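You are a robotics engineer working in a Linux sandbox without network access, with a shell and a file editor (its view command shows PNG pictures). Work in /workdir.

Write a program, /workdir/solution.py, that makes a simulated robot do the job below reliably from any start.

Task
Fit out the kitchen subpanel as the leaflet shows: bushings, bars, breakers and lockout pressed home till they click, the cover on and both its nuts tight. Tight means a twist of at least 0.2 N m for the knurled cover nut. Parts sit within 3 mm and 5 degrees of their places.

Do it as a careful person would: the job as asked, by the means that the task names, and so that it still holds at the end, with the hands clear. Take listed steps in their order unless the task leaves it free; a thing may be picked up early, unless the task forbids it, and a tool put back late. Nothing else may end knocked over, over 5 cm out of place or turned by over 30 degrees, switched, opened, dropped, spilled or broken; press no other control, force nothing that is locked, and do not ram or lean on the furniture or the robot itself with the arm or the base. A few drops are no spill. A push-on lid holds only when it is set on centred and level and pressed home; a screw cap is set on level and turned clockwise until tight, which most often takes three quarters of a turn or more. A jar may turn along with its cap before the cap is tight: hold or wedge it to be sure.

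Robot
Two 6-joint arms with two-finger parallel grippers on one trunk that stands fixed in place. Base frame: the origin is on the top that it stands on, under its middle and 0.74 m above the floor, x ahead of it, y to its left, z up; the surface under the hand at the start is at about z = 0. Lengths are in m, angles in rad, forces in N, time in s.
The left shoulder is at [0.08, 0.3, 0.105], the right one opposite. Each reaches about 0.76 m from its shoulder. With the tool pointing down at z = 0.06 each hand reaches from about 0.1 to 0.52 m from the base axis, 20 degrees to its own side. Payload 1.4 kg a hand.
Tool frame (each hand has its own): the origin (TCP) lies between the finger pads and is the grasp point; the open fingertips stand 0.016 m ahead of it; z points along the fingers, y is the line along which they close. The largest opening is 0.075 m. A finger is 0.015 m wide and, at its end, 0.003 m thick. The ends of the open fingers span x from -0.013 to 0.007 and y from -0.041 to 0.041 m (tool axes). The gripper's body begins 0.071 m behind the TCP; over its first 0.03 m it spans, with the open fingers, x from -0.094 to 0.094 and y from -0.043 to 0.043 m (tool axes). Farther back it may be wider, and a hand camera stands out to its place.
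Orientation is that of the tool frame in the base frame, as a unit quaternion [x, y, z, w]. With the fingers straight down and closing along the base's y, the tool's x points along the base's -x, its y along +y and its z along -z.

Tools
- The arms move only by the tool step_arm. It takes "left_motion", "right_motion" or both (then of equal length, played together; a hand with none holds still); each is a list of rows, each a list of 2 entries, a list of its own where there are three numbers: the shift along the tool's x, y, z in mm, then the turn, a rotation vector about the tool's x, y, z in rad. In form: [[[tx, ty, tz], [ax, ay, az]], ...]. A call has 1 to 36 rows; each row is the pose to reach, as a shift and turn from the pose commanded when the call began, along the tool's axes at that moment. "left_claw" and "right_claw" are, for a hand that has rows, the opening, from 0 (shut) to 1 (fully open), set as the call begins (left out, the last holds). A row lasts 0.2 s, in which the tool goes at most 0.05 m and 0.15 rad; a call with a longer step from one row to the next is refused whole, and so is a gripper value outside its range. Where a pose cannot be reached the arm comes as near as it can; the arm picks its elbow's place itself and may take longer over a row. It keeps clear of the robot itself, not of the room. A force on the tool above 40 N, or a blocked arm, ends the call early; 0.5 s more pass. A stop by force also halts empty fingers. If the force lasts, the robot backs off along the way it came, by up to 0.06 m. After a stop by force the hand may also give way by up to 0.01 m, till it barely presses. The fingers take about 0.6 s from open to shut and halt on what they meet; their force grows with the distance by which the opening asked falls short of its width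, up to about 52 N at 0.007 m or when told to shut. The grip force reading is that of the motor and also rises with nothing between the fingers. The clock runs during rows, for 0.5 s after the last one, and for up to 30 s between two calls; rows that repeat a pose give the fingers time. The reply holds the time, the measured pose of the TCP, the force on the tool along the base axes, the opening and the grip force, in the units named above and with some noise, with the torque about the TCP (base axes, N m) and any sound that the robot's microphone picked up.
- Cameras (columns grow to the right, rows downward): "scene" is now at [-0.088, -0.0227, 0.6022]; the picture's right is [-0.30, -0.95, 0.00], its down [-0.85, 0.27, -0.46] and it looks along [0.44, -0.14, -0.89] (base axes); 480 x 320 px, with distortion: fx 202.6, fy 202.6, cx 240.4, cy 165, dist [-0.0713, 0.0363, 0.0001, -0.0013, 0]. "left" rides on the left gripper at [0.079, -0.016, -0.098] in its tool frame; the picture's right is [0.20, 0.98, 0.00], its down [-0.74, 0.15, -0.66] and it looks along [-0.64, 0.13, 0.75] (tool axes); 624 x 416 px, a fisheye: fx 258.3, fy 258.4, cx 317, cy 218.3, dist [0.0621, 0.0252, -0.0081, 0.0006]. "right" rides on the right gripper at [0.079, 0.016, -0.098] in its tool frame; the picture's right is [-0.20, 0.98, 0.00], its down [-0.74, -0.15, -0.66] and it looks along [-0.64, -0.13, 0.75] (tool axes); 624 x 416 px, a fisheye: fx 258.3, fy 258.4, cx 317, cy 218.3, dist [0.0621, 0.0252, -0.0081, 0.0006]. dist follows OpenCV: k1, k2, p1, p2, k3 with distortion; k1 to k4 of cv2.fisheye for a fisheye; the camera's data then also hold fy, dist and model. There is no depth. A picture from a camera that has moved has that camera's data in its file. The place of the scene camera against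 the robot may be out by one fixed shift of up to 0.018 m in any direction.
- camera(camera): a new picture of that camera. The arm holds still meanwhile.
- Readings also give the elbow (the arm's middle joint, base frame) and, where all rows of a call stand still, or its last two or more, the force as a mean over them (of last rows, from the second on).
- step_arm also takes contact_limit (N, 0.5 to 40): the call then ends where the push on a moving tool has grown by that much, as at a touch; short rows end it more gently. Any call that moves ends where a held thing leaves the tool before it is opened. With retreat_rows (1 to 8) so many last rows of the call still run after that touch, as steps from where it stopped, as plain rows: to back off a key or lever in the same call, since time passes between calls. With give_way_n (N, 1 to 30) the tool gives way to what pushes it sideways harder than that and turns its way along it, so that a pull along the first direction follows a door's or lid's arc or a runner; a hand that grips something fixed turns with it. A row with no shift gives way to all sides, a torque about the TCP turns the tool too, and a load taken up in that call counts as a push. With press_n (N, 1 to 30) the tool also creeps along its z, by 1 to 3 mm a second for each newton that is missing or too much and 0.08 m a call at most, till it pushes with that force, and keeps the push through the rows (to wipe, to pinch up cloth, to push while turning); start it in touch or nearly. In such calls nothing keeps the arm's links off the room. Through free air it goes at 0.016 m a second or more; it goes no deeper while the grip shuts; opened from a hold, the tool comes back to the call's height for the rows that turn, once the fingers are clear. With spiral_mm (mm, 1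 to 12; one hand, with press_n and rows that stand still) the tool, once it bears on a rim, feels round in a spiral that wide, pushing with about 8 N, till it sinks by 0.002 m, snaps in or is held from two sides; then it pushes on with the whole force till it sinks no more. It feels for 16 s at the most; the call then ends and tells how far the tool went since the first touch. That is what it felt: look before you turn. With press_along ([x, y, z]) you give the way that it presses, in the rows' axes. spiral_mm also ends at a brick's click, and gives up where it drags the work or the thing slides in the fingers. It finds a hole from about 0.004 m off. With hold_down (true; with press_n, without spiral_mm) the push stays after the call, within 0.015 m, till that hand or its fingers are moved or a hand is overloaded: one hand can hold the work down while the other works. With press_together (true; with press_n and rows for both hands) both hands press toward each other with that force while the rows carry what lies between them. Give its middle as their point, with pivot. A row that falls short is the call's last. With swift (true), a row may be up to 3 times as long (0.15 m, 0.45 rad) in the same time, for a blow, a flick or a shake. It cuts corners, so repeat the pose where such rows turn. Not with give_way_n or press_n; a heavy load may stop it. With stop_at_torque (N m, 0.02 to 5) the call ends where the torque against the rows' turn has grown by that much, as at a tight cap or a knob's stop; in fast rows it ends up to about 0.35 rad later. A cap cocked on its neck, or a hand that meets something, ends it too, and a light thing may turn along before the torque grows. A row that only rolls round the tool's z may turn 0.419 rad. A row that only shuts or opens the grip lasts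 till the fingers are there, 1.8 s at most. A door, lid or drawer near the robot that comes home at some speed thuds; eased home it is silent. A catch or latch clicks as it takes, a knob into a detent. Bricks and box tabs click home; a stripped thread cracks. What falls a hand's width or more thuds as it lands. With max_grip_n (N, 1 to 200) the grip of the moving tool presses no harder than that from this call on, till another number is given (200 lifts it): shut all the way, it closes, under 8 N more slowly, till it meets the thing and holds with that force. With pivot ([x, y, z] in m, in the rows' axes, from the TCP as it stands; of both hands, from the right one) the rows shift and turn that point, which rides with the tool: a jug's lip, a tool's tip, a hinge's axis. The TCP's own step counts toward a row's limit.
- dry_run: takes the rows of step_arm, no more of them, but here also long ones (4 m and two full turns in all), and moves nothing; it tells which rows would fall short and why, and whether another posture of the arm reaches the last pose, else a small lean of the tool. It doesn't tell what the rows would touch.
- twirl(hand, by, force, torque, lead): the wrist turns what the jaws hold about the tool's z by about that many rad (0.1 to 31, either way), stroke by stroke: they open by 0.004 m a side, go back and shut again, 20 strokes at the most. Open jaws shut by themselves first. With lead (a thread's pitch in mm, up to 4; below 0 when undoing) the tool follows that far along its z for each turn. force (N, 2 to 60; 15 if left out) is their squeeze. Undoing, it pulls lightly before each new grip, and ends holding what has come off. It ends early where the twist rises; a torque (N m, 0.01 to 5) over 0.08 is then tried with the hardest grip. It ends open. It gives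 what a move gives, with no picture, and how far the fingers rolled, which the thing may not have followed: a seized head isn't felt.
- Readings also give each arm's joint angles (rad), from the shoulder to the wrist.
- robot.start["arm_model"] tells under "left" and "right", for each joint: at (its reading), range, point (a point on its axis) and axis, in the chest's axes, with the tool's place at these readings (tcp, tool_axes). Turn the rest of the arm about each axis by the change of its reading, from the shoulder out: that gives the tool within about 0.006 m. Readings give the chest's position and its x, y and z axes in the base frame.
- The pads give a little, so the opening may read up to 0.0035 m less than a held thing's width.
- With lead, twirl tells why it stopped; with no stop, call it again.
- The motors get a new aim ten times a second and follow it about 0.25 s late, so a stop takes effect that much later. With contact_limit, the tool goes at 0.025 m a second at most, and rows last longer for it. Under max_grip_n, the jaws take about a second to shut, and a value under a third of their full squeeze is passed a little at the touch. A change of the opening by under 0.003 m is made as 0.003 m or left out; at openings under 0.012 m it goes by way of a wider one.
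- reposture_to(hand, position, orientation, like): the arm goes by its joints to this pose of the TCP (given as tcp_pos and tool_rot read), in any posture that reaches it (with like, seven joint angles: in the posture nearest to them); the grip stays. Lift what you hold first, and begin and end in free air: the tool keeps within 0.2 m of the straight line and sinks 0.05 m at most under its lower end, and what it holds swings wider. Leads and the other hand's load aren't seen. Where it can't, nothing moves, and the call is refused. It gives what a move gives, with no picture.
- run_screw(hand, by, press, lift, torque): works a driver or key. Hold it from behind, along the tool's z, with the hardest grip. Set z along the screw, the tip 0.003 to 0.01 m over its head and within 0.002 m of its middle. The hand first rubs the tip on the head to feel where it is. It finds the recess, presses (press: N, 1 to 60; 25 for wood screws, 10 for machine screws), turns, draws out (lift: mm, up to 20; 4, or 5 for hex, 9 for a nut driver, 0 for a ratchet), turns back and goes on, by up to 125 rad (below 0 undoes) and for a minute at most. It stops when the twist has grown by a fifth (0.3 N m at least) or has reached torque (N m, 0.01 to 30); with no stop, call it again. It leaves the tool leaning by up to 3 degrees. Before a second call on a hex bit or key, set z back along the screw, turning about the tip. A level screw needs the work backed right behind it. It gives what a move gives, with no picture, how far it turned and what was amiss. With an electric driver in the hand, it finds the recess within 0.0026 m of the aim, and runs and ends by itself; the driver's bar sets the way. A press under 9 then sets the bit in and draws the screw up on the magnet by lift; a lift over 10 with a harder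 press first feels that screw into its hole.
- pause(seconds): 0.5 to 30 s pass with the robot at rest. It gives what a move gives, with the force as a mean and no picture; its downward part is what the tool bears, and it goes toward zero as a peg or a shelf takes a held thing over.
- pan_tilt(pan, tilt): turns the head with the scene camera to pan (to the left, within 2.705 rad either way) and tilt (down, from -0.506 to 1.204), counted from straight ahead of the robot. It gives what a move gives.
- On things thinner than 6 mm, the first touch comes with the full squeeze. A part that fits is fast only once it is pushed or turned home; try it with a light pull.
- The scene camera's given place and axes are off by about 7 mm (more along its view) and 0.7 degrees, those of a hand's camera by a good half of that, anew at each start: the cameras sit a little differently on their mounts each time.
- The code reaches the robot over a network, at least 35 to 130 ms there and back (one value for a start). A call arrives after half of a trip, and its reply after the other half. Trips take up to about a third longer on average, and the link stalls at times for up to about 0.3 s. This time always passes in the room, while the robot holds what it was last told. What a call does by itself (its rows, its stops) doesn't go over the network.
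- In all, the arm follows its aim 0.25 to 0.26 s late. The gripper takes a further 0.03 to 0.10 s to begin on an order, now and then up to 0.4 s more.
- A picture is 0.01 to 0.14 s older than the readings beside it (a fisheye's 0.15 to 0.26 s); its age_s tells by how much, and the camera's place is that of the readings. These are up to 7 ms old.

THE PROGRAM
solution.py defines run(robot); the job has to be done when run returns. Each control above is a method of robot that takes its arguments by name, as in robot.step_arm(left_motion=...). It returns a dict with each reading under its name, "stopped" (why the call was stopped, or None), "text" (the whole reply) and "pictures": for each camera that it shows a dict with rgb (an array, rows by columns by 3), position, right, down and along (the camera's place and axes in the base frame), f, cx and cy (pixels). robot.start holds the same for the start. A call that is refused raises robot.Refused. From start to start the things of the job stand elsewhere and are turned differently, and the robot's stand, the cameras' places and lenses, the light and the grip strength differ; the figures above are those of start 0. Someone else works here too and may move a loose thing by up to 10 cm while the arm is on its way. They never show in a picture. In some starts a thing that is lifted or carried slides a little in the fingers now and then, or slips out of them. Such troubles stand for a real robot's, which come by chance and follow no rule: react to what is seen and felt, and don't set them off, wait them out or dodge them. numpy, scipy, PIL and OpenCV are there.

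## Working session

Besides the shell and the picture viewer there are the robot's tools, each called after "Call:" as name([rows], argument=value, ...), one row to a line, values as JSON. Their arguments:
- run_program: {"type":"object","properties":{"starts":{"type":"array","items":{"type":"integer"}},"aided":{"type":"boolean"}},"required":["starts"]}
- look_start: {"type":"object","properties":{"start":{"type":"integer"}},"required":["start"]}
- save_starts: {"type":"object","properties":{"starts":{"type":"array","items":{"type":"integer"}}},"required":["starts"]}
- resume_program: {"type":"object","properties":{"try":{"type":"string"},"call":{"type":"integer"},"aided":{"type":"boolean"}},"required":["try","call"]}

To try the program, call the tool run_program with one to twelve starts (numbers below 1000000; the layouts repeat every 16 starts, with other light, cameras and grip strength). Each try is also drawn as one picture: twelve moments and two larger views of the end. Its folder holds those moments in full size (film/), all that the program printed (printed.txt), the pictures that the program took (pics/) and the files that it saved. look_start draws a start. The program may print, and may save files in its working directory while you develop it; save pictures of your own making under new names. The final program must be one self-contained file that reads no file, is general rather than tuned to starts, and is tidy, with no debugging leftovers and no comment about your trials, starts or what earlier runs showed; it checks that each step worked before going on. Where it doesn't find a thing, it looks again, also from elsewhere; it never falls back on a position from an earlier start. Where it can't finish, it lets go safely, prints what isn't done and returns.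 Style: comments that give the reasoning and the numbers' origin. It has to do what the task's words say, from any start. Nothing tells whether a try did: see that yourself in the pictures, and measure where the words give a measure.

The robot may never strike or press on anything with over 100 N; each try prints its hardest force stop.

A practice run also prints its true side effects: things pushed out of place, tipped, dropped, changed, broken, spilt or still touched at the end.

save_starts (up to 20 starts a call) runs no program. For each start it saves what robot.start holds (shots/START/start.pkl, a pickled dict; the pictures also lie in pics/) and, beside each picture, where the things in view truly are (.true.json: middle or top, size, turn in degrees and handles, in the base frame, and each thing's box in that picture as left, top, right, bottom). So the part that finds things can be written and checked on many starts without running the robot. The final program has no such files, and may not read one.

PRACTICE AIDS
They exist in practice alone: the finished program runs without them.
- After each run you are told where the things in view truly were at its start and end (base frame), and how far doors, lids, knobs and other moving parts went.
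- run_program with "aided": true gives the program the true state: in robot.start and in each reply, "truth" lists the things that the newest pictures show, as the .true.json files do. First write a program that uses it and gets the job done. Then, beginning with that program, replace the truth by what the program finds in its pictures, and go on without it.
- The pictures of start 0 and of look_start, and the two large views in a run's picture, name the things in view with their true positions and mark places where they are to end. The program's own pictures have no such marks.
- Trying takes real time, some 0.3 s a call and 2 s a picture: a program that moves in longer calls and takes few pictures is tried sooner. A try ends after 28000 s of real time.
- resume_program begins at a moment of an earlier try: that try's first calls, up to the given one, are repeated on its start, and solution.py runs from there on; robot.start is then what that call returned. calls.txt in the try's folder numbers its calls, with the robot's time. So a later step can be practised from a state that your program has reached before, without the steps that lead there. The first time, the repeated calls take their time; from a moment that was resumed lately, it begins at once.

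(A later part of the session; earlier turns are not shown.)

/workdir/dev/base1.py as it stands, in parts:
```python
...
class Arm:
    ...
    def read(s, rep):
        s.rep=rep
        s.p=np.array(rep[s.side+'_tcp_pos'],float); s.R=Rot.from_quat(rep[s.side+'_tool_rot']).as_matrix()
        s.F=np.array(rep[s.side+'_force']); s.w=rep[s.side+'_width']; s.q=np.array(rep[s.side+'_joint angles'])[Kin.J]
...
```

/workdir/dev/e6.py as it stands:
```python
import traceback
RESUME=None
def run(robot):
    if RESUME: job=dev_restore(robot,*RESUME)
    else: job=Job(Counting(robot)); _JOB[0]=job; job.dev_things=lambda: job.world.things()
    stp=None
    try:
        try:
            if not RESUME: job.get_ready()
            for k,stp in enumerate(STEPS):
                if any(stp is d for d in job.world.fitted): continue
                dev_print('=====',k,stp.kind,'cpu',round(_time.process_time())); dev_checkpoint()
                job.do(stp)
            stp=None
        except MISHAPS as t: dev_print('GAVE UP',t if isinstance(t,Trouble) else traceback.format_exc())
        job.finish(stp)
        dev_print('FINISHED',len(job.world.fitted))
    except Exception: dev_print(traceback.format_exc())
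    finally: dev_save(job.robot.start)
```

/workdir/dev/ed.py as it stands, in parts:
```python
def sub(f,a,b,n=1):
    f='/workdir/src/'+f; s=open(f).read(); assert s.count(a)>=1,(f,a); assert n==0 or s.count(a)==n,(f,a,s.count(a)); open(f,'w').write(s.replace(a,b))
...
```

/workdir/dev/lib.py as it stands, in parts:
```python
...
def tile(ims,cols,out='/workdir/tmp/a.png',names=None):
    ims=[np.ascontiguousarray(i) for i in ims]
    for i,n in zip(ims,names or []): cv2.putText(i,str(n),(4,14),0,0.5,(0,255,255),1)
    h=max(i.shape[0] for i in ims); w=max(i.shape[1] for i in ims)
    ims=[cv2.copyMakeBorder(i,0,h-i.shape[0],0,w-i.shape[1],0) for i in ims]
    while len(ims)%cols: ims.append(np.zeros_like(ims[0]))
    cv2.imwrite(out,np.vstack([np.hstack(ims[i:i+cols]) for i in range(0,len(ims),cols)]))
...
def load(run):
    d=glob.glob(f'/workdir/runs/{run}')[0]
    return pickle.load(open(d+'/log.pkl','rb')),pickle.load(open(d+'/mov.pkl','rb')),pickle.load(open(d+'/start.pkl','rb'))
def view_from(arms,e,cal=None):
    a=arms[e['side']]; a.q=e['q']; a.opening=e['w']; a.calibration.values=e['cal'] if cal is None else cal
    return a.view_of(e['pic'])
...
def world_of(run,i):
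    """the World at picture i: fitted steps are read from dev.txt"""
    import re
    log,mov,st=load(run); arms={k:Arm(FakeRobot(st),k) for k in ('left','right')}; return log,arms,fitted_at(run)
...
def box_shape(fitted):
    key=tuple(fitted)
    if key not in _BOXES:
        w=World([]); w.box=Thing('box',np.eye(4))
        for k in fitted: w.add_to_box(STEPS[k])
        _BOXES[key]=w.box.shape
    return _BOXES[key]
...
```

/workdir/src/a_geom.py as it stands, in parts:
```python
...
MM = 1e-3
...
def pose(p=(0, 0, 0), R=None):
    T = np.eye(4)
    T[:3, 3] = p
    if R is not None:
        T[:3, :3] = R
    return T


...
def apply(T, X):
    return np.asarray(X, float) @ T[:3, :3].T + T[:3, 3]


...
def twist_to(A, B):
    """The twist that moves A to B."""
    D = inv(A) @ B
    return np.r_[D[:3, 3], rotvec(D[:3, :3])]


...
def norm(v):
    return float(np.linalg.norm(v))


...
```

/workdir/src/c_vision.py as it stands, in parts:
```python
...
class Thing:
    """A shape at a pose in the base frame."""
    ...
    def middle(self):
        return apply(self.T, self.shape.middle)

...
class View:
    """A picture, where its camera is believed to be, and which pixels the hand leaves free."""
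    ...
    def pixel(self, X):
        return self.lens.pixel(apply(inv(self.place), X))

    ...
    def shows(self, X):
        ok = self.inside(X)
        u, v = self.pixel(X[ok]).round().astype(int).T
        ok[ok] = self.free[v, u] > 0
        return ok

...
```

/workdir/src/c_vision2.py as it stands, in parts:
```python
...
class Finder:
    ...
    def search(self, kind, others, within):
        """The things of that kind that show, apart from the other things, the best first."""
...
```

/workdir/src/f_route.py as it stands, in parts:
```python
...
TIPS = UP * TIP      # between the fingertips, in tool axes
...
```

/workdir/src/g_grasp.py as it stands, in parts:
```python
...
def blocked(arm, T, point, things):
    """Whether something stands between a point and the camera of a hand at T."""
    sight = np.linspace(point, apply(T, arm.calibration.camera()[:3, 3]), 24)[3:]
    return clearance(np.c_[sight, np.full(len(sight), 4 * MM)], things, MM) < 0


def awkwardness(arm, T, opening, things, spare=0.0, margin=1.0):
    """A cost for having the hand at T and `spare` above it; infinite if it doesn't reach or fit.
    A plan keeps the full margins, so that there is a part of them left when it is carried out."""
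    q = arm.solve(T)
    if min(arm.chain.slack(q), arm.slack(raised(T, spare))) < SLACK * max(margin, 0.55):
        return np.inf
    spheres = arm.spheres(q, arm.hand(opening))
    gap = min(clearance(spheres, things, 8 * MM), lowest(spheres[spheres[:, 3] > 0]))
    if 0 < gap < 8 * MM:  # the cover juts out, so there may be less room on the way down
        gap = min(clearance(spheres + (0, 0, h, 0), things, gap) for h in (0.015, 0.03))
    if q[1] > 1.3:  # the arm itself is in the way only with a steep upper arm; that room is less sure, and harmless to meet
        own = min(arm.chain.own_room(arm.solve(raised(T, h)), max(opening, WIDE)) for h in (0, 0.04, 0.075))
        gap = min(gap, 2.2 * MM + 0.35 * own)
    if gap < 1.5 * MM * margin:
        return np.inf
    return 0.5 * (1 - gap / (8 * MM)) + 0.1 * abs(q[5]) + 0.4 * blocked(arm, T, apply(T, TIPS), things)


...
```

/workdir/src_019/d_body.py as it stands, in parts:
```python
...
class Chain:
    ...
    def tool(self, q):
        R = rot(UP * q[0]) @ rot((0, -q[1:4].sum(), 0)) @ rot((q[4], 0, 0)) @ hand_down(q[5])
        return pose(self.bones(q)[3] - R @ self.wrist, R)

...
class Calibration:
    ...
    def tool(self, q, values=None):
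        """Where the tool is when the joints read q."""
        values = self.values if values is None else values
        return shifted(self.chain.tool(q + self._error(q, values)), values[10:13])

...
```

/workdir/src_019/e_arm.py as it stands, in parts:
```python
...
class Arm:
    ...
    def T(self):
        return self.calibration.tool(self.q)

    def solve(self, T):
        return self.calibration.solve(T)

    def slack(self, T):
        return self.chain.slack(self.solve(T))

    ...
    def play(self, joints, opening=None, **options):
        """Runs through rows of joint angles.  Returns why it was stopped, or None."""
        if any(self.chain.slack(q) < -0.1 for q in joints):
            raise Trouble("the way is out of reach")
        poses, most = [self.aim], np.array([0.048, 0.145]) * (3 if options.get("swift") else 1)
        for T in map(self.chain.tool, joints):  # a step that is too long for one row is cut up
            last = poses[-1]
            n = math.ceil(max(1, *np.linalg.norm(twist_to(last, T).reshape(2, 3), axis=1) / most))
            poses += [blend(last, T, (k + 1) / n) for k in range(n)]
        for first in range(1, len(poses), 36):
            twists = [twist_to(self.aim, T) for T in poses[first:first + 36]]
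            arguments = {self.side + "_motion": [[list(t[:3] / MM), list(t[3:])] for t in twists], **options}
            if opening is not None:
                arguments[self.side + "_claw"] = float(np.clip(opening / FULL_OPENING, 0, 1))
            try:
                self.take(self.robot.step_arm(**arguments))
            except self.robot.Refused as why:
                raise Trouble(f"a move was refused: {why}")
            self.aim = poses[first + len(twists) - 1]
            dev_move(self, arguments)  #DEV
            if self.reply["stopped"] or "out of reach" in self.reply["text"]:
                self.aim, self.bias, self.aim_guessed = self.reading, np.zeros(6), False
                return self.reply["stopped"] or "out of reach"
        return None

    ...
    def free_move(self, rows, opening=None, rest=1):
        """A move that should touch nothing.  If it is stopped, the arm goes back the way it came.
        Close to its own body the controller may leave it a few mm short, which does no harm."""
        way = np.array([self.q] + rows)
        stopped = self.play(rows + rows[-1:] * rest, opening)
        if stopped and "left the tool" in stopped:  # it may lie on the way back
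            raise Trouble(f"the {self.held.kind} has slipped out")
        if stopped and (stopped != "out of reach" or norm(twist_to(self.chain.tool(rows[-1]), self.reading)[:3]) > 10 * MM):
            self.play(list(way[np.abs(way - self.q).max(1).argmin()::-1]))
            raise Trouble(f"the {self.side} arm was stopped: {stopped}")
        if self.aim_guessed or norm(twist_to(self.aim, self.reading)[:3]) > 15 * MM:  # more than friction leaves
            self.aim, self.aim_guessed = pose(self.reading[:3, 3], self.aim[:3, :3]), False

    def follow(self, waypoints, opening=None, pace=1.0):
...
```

View /workdir/tmp/a.png

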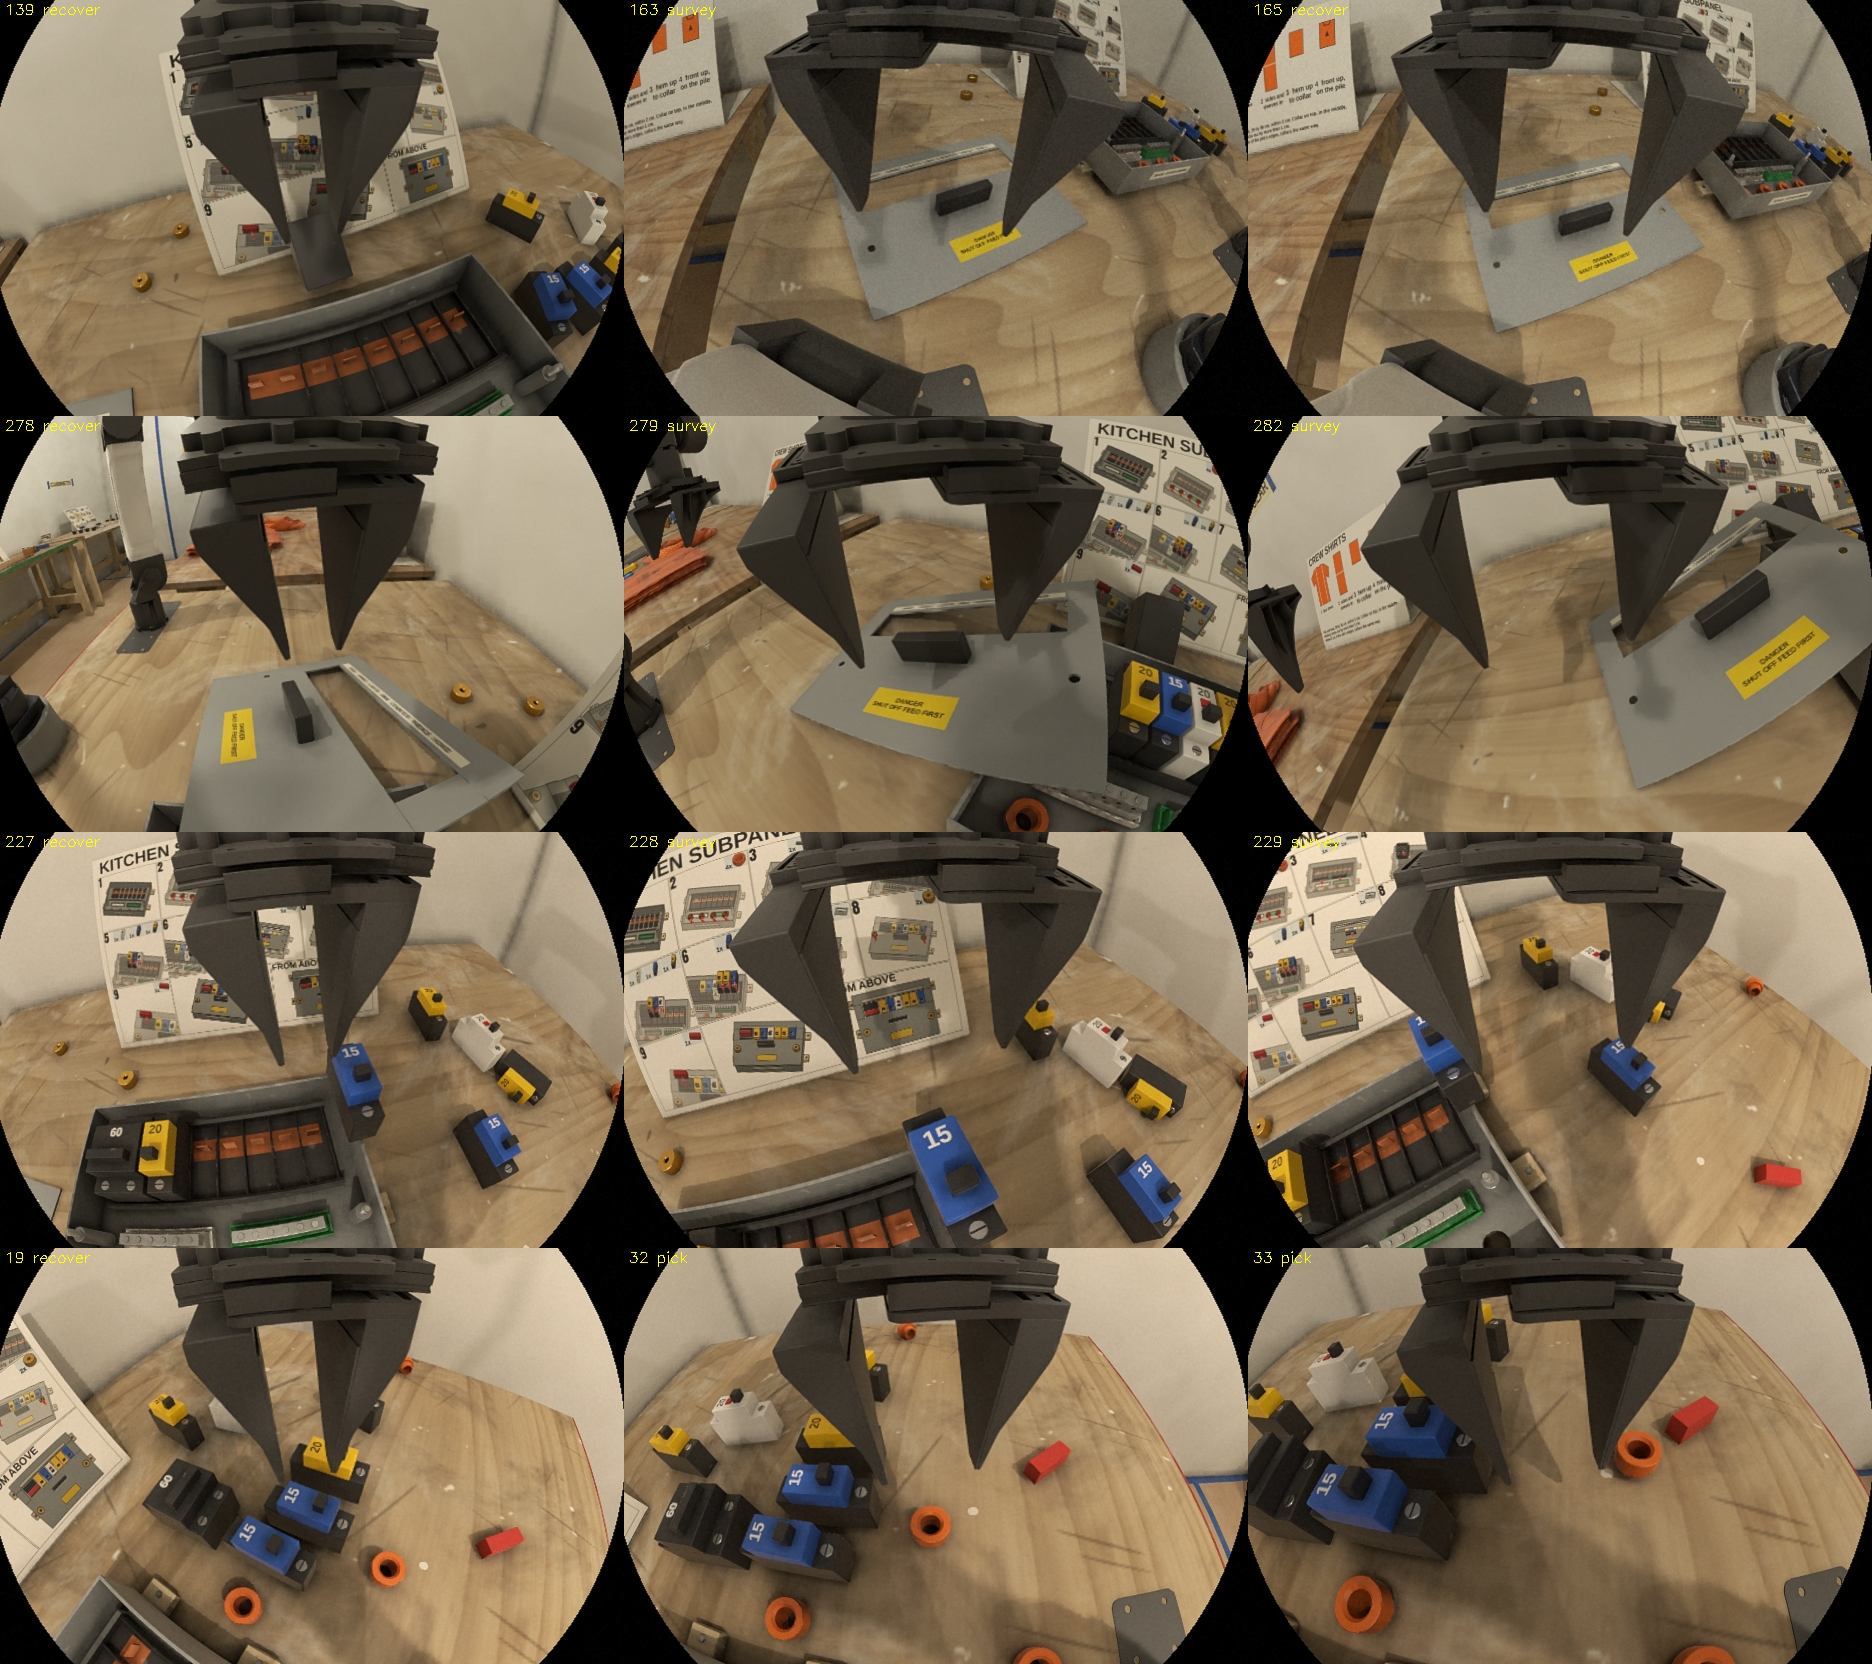

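```bash
cd /workdir; rm -rf src_025; cp -r src src_025; cd dev; cat ed.py; cat > /tmp/p1.py <<'E'
from ed import *
sub('e_arm.py','''        if any(self.chain.slack(q) < -0.1 for q in joints):
''','''        if min(map(self.chain.slack, joints)) < min(-0.1, self.chain.slack(self.chain.solve(self.aim)) - 0.05):
''')
sub('e_arm.py','''        if self.aim_guessed or norm(twist_to(self.aim, self.reading)[:3]) > 15 * MM:  # more than friction leaves
            self.aim, self.aim_guessed = pose(self.reading[:3, 3], self.aim[:3, :3]), False
''','''        # The commanded turn is known, and with it the wrist's lag.  The other joints lag by under 9 mm in free air.
        q = self.chain.solve(pose(self.reading[:3, 3], self.aim[:3, :3]))
        aim = pose(self.chain.tool(np.r_[self.q[:3], q[1:4].sum() - self.q[1:3].sum(), q[4:]])[:3, 3], self.aim[:3, :3])
        if self.aim_guessed or norm(twist_to(self.aim, aim)[:3]) > 9 * MM and norm(self.force) < 15:
            self.aim, self.aim_guessed = aim, False
''')
sub('g_grasp.py','''    return 0.5 * (1 - gap / (8 * MM)) + 0.1 * abs(q[5]) + 0.4 * blocked(arm, T, apply(T, TIPS), things)
''','''    stretched = max(0, q[2] + 0.65)  # with the elbow straighter than this the wrist lags by degrees
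    return 0.5 * (1 - gap / (8 * MM)) + 0.1 * abs(q[5]) + stretched + 0.4 * blocked(arm, T, apply(T, TIPS), things)
''')
E
PYTHONPATH=. python /tmp/p1.py; cat t51.py t58.py | head -70; sed -n 60,100p lib.py
```

```text
def sub(f,a,b,n=1):
    f='/workdir/src/'+f; s=open(f).read(); assert s.count(a)>=1,(f,a); assert n==0 or s.count(a)==n,(f,a,s.count(a)); open(f,'w').write(s.replace(a,b))
def between(f,a,b,new):
    f='/workdir/src/'+f; s=open(f).read(); assert s.count(a)==1,(f,a,s.count(a)); i=s.index(a); j=s.index(b,i+1) if b else len(s); open(f,'w').write(s[:i]+new+s[j:])
from lib import *
run='023_start33'; log,mov,st=load(run); arms={k:Arm(FakeRobot(st),k) for k in ('left','right')}
truth={'yellow':(0.049,-0.123),'bushing':(0.17,-0.08),'nut':(0.161,0.029),'main':(0.074,-0.478),'blue':(0.094,-0.041)}
first={'yellow':3,'bushing':11,'nut':20,'main':33,'blue':41}
for i,e in enumerate(log):
    v=view_from(arms,e); things=[Thing(k,T) for k,T in e['things']]; f=Finder(v,True)
    if e['held']: continue
    for kind,xy in truth.items():
        if i<first[kind]: continue
        X=np.array([[*xy,0.015]]); d=norm(X[0]-v.place[:3,3])
        if not v.shows(X)[0] or d>NEAR: continue
        others=[t for t in things if not (t.kind==kind and norm(t.middle[:2]-xy)<0.05)]
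        t0=time.time(); found=f.search(kind,others,NEAR)
        print(i,kind,'d %.2f'%d,[(p.middle.round(3).tolist(),settled(kind,p.T)[2,:3].round(2).tolist(),round(p.foot*1000),round(f.confirm(kind,p.T,others)[0],2)) for p in found],'%.1fs'%(time.time()-t0))
from lib import *
run='024_start106'; log,arms,fitted=world_of(run,0)
for i in (278,283,284,288,293,294,296,301,305,309,310,315,316):
    e=log[i]; v=view_from(arms,e); things=[Thing(k,T) for k,T in e['things']]; f=Finder(v,True); o=[t for t in things if t.kind!='lockout']
    found=f.search('lockout',o,NEAR); out={}
    for p in f.patches('lockout',o,within=NEAR)[:1]:
      for s,T in f.any_poses_at('lockout',p,o):
        m,fit=f.confirm('lockout',T,o); k=tuple(np.abs(nearest_rest('lockout',fit.T)[1][:2]).tolist())+(nearest_rest('lockout',fit.T)[1][2],)
        if m>out.get(k,(0,))[0]: out[k]=(round(float(m),2),round(fit.share,2),fit.count)
    print(i,[settled('lockout',p.T)[2,:3].round(1) for p in found],out)
def box_at(log,arms,fitted,i):
    w=World(list(arms.values())); w.box=Thing('box',log[min(i,len(log)-1)]['things'][0][1])
    for p,k in fitted:
        if p<=i: w.add_to_box(STEPS[k])
    return w
def residual_picture(v,t,others,sc=3,gamma=0.6,reach=3):
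    im=draw(v,[],sc,gamma)[::-1,::-1].copy(); P,N,step,w=v.outline(t,others); uv=v.pixel(apply(t.T,P)); off,cl=v.find_edges(uv,N,step,reach)
    for u,n,o,c in zip(uv,N,off,cl):
        p=tuple(((u+0.5)*sc-0.5).round().astype(int)); good=c>0.25 and abs(o)<0.9
        cv2.circle(im,p,1 if sc<5 else 2,(0,255,0) if good else (255,0,255) if c>0.25 else (0,0,255),-1)
        if c>0.25 and not good: cv2.line(im,p,tuple(((u+o*n+0.5)*sc-0.5).round().astype(int)),(255,255,0),1)
    return im[::-1,::-1].copy()
_BOXES={}
def box_shape(fitted):
    key=tuple(fitted)
    if key not in _BOXES:
        w=World([]); w.box=Thing('box',np.eye(4))
        for k in fitted: w.add_to_box(STEPS[k])
        _BOXES[key]=w.box.shape
    return _BOXES[key]
def set2():
    for e in pickle.load(open('/workdir/tmp/set2.pkl','rb')):
        v=View(e['pic'],e['place']); v.free=e['free']
        yield e,v,Thing('box',e['box'],box_shape(e['fitted'])),[Thing(*t) for t in e['things']],[Thing(*t) for t in e['held']]
def dev_trouble(t): print('TROUBLE',t)
def job_for(s):
    job=Job(FakeRobot(start(s))); w=job.world; b,l=pickle.load(open('/workdir/tmp/layouts2.pkl','rb'))[s]
    w.box,w.leaflet,w.loose=Thing('box',b),Thing('leaflet',l),truth(s); return job
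def job_ckpt(run,call):
    g={}; exec(open('/workdir/dev/devlog.py').read().split('def dev_restore')[1].split('def dev_truth')[0].join(['def dev_restore','']),globals(),g)
    globals().update(_pk=pickle,_JOB=[None],Counting=lambda r,st,n: FakeRobot(st))
    return g['dev_restore'](None,run,call)
```

```bash
cd /workdir/dev; cat > /tmp/p1.py <<'E'
from ed import *
sub('g_grasp.py','''    stretched = max(0, q[2] + 0.65)  # with the elbow straighter than this the wrist lags by degrees
''','''    stretched = max(0, q[2] + 0.65) * (q[3] < 0.05)  # a wrist bent far down on a straighter elbow lags by degrees
''')
E
PYTHONPATH=. python /tmp/p1.py; cat > mk3.py <<'E'
from lib import *
# set3: close views of loose bushings, nuts and lockouts
import re
out=[]
for run in ['019_start33','019_start34','019_start36','019_start47','021_start36','022_start33','023_start33','024_start101','024_start106','025_start114','025_start115','025_start120','025_start124']:
    log,arms,fitted=world_of(run,0)
    lines=open(f'/workdir/runs/{run}/dev.txt').read().split('\n')
    for l in lines:
        m=re.search(r' p(\d+) m\d+\]\s+(?:pick \w+|new|UNSEEN) (bushing|lockout|nut)',l)
        if not m: continue
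        i=int(m.group(1))-1
        if i+1>=len(log): continue
        e=log[i]; v=view_from(arms,e); kind=m.group(2)
        after=[Thing(k,T) for k,T in log[i+1]['things']]; before=[Thing(k,T) for k,T in e['things']]
        c=[t for t in after+before if t.kind==kind and v.shows(t.middle[None])[0]]
        if 'new' in l:
            xyz=np.array(re.search(r'\[([^\]]*)\] -?\d+ up',l).group(1).split(),float); c=sorted(c,key=lambda t:norm(t.T[:3,3]-xyz))
        else: c=sorted(c,key=lambda t:norm((t.middle-e['T'][:3,3])[:2]))
        if not c or norm(c[0].middle-v.place[:3,3])>0.33: continue
        t=c[0]; others=[(o.kind,o.T) for o in after if not(o.kind==kind and norm(o.middle-t.middle)<0.02)]
        out.append(dict(name=f"{run[1:3]}_{run[9:]}:{i}",pic=e['pic'],place=v.place,free=v.free,kind=kind,T=t.T,others=others,fitted=[k for p,k in fitted if p<=i]))
pickle.dump(out,open('/workdir/tmp/set3.pkl','wb')); print(len(out),[(k,sum(o['kind']==k for o in out)) for k in('bushing','nut','lockout')])
E
python mk3.py; cat >> lib.py <<'E'
def set3(kind):
    for e in pickle.load(open('/workdir/tmp/set3.pkl','rb')):
        if e['kind']!=kind: continue
        v=View(e['pic'],e['place']); v.free=e['free']
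        yield e['name'],v,Thing(kind,e['T']),[Thing(k,T,box_shape(e['fitted']) if k=='box' else None) for k,T in e['others']]
def crop_at(v,X,half=26,sc=3):
    u=v.pixel(X[None])[0]; im=cv2.getRectSubPix(v.rgb[...,::-1].copy(),(2*half,2*half),(float(u[0]),float(u[1])))
    im=cv2.resize(im,None,fx=sc,fy=sc,interpolation=cv2.INTER_CUBIC); return np.clip((np.maximum(im,0)/255.)**0.75*270,0,255).astype(np.uint8)[::-1,::-1].copy()
E
cat > t66.py <<'E'
from lib import *
ims=[];names=[]
for n,(name,v,t,o) in enumerate(set3(sys.argv[1])):
    ims.append(crop_at(v,t.middle,int(sys.argv[2]),float(sys.argv[3]))); names.append(str(n))
tile(ims,int(sys.argv[4]),names=names)
E
python t66.py bushing 28 2 17
```

```text
Traceback (most recent call last):
  File "/workdir/dev/mk3.py", line 17, in <module>
    xyz=np.array(re.search(r'\[([^\]]*)\] -?\d+ up',l).group(1).split(),float); c=sorted(c,key=lambda t:norm(t.T[:3,3]-xyz))
                 ^^^^^^^^^^^^^^^^^^^^^^^^^^^^^^^^^^^^^^^^^^^
AttributeError: 'NoneType' object has no attribute 'group'
Traceback (most recent call last):
  File "/workdir/dev/t66.py", line 3, in <module>
    for n,(name,v,t,o) in enumerate(set3(sys.argv[1])):
                          ~~~~~~~~~^^^^^^^^^^^^^^^^^^^
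  File "/workdir/dev/lib.py", line 93, in set3
    for e in pickle.load(open('/workdir/tmp/set3.pkl','rb')):
                         ~~~~^^^^^^^^^^^^^^^^^^^^^^^^^^^^^^
FileNotFoundError: [Errno 2] No such file or directory: '/workdir/tmp/set3.pkl'
```

View /workdir/tmp/a.png

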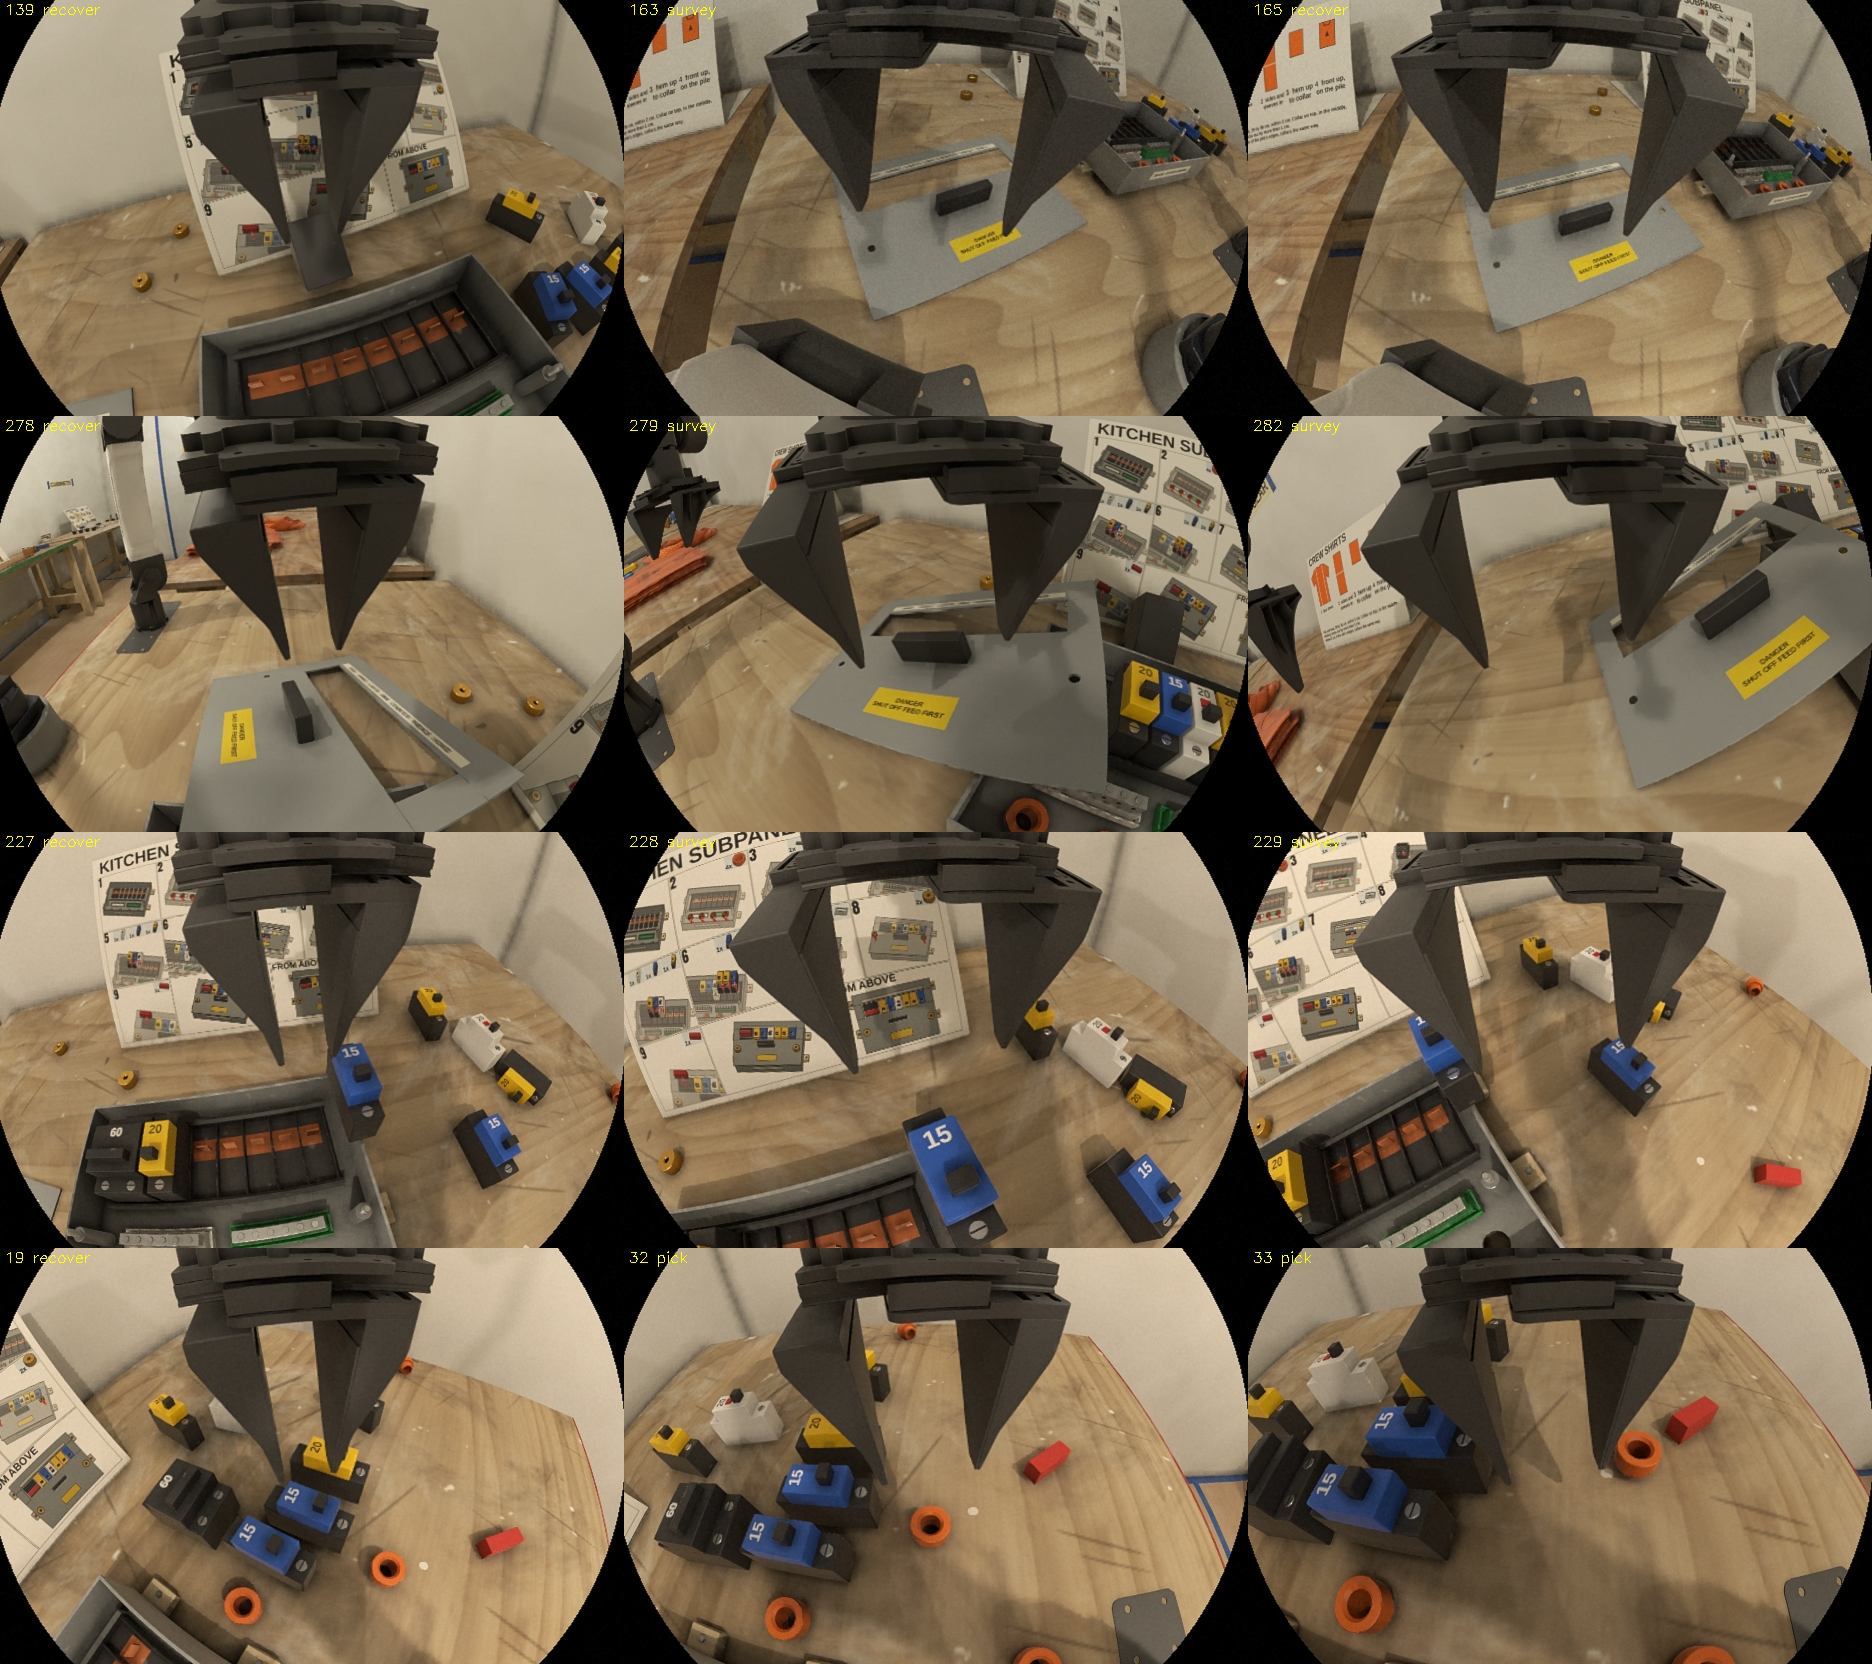

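```bash
cd /workdir && wc -l src/*.py && cat dev/res.sh dev/build.sh dev/exp.sh && ls dev | tr '\n' ' '
```

```text
   162 src/a_geom.py
   199 src/b_shapes.py
   209 src/c_vision.py
   257 src/c_vision2.py
   208 src/d_body.py
   208 src/e_arm.py
   122 src/f_route.py
   126 src/g_grasp.py
    86 src/g_tipped.py
   105 src/h_world.py
   137 src/i_job.py
   616 src/j_job.py
  2435 total
#!/bin/bash
# res.sh [run call] : development build, resuming from a checkpoint if given
cd /workdir; if [ -n "$1" ]; then sed "s/^RESUME=None/RESUME=('$1',$2)/" dev/e6.py > tmp/e6r.py; else cp dev/e6.py tmp/e6r.py; fi; dev/build.sh tmp/e6r.py
#!/bin/bash
# build.sh [extra files...] : development build
cd /workdir; cat src/*.py dev/devlog.py "$@" > solution.py; python -m py_compile solution.py
#!/bin/bash
# exp.sh eNN [run call] : experiment build
cd /workdir; if [ -n "$2" ]; then sed "s/^RESUME=None/RESUME=('$2',$3)/" dev/$1.py > tmp/e6r.py; else cp dev/$1.py tmp/e6r.py; fi; dev/build.sh tmp/e6r.py
ba.py ba2.py base0.py base1.py build.sh cam.py devlog.py e1.py e10.py e11.py e12.py e13.py e2.py e3.py e4.py e5.py e6.py e7.py e8.py e9.py ed.py exp.sh fitfinger.py fitgeo.py fitgeo2.py geo.py kin.py lib.py low.py mk3.py mkck.py mklay.py mkset.py mkset2.py mv.py res.sh sfm.py shapes_dev.py show.py sum.py sum.sh t1.py t10.py t11.py t12.py t13.py t14.py t15.py t16.py t17.py t18.py t19.py t2.py t20.py t21.py t22.py t23.py t24.py t25.py t26.py t3.py t30.py t31.py t32.py t33.py t34.py t35.py t36.py t37.py t38.py t39.py t4.py t40.py t41.py t42.py t43.py t44.py t45.py t46.py t47.py t5.py t50.py t51.py t52.py t53.py t54.py t55.py t56.py t57.py t58.py t59.py t6.py t60.py t61.py t62.py t63.py t64.py t65.py t66.py t7.py t8.py t9.py tile.py 
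```

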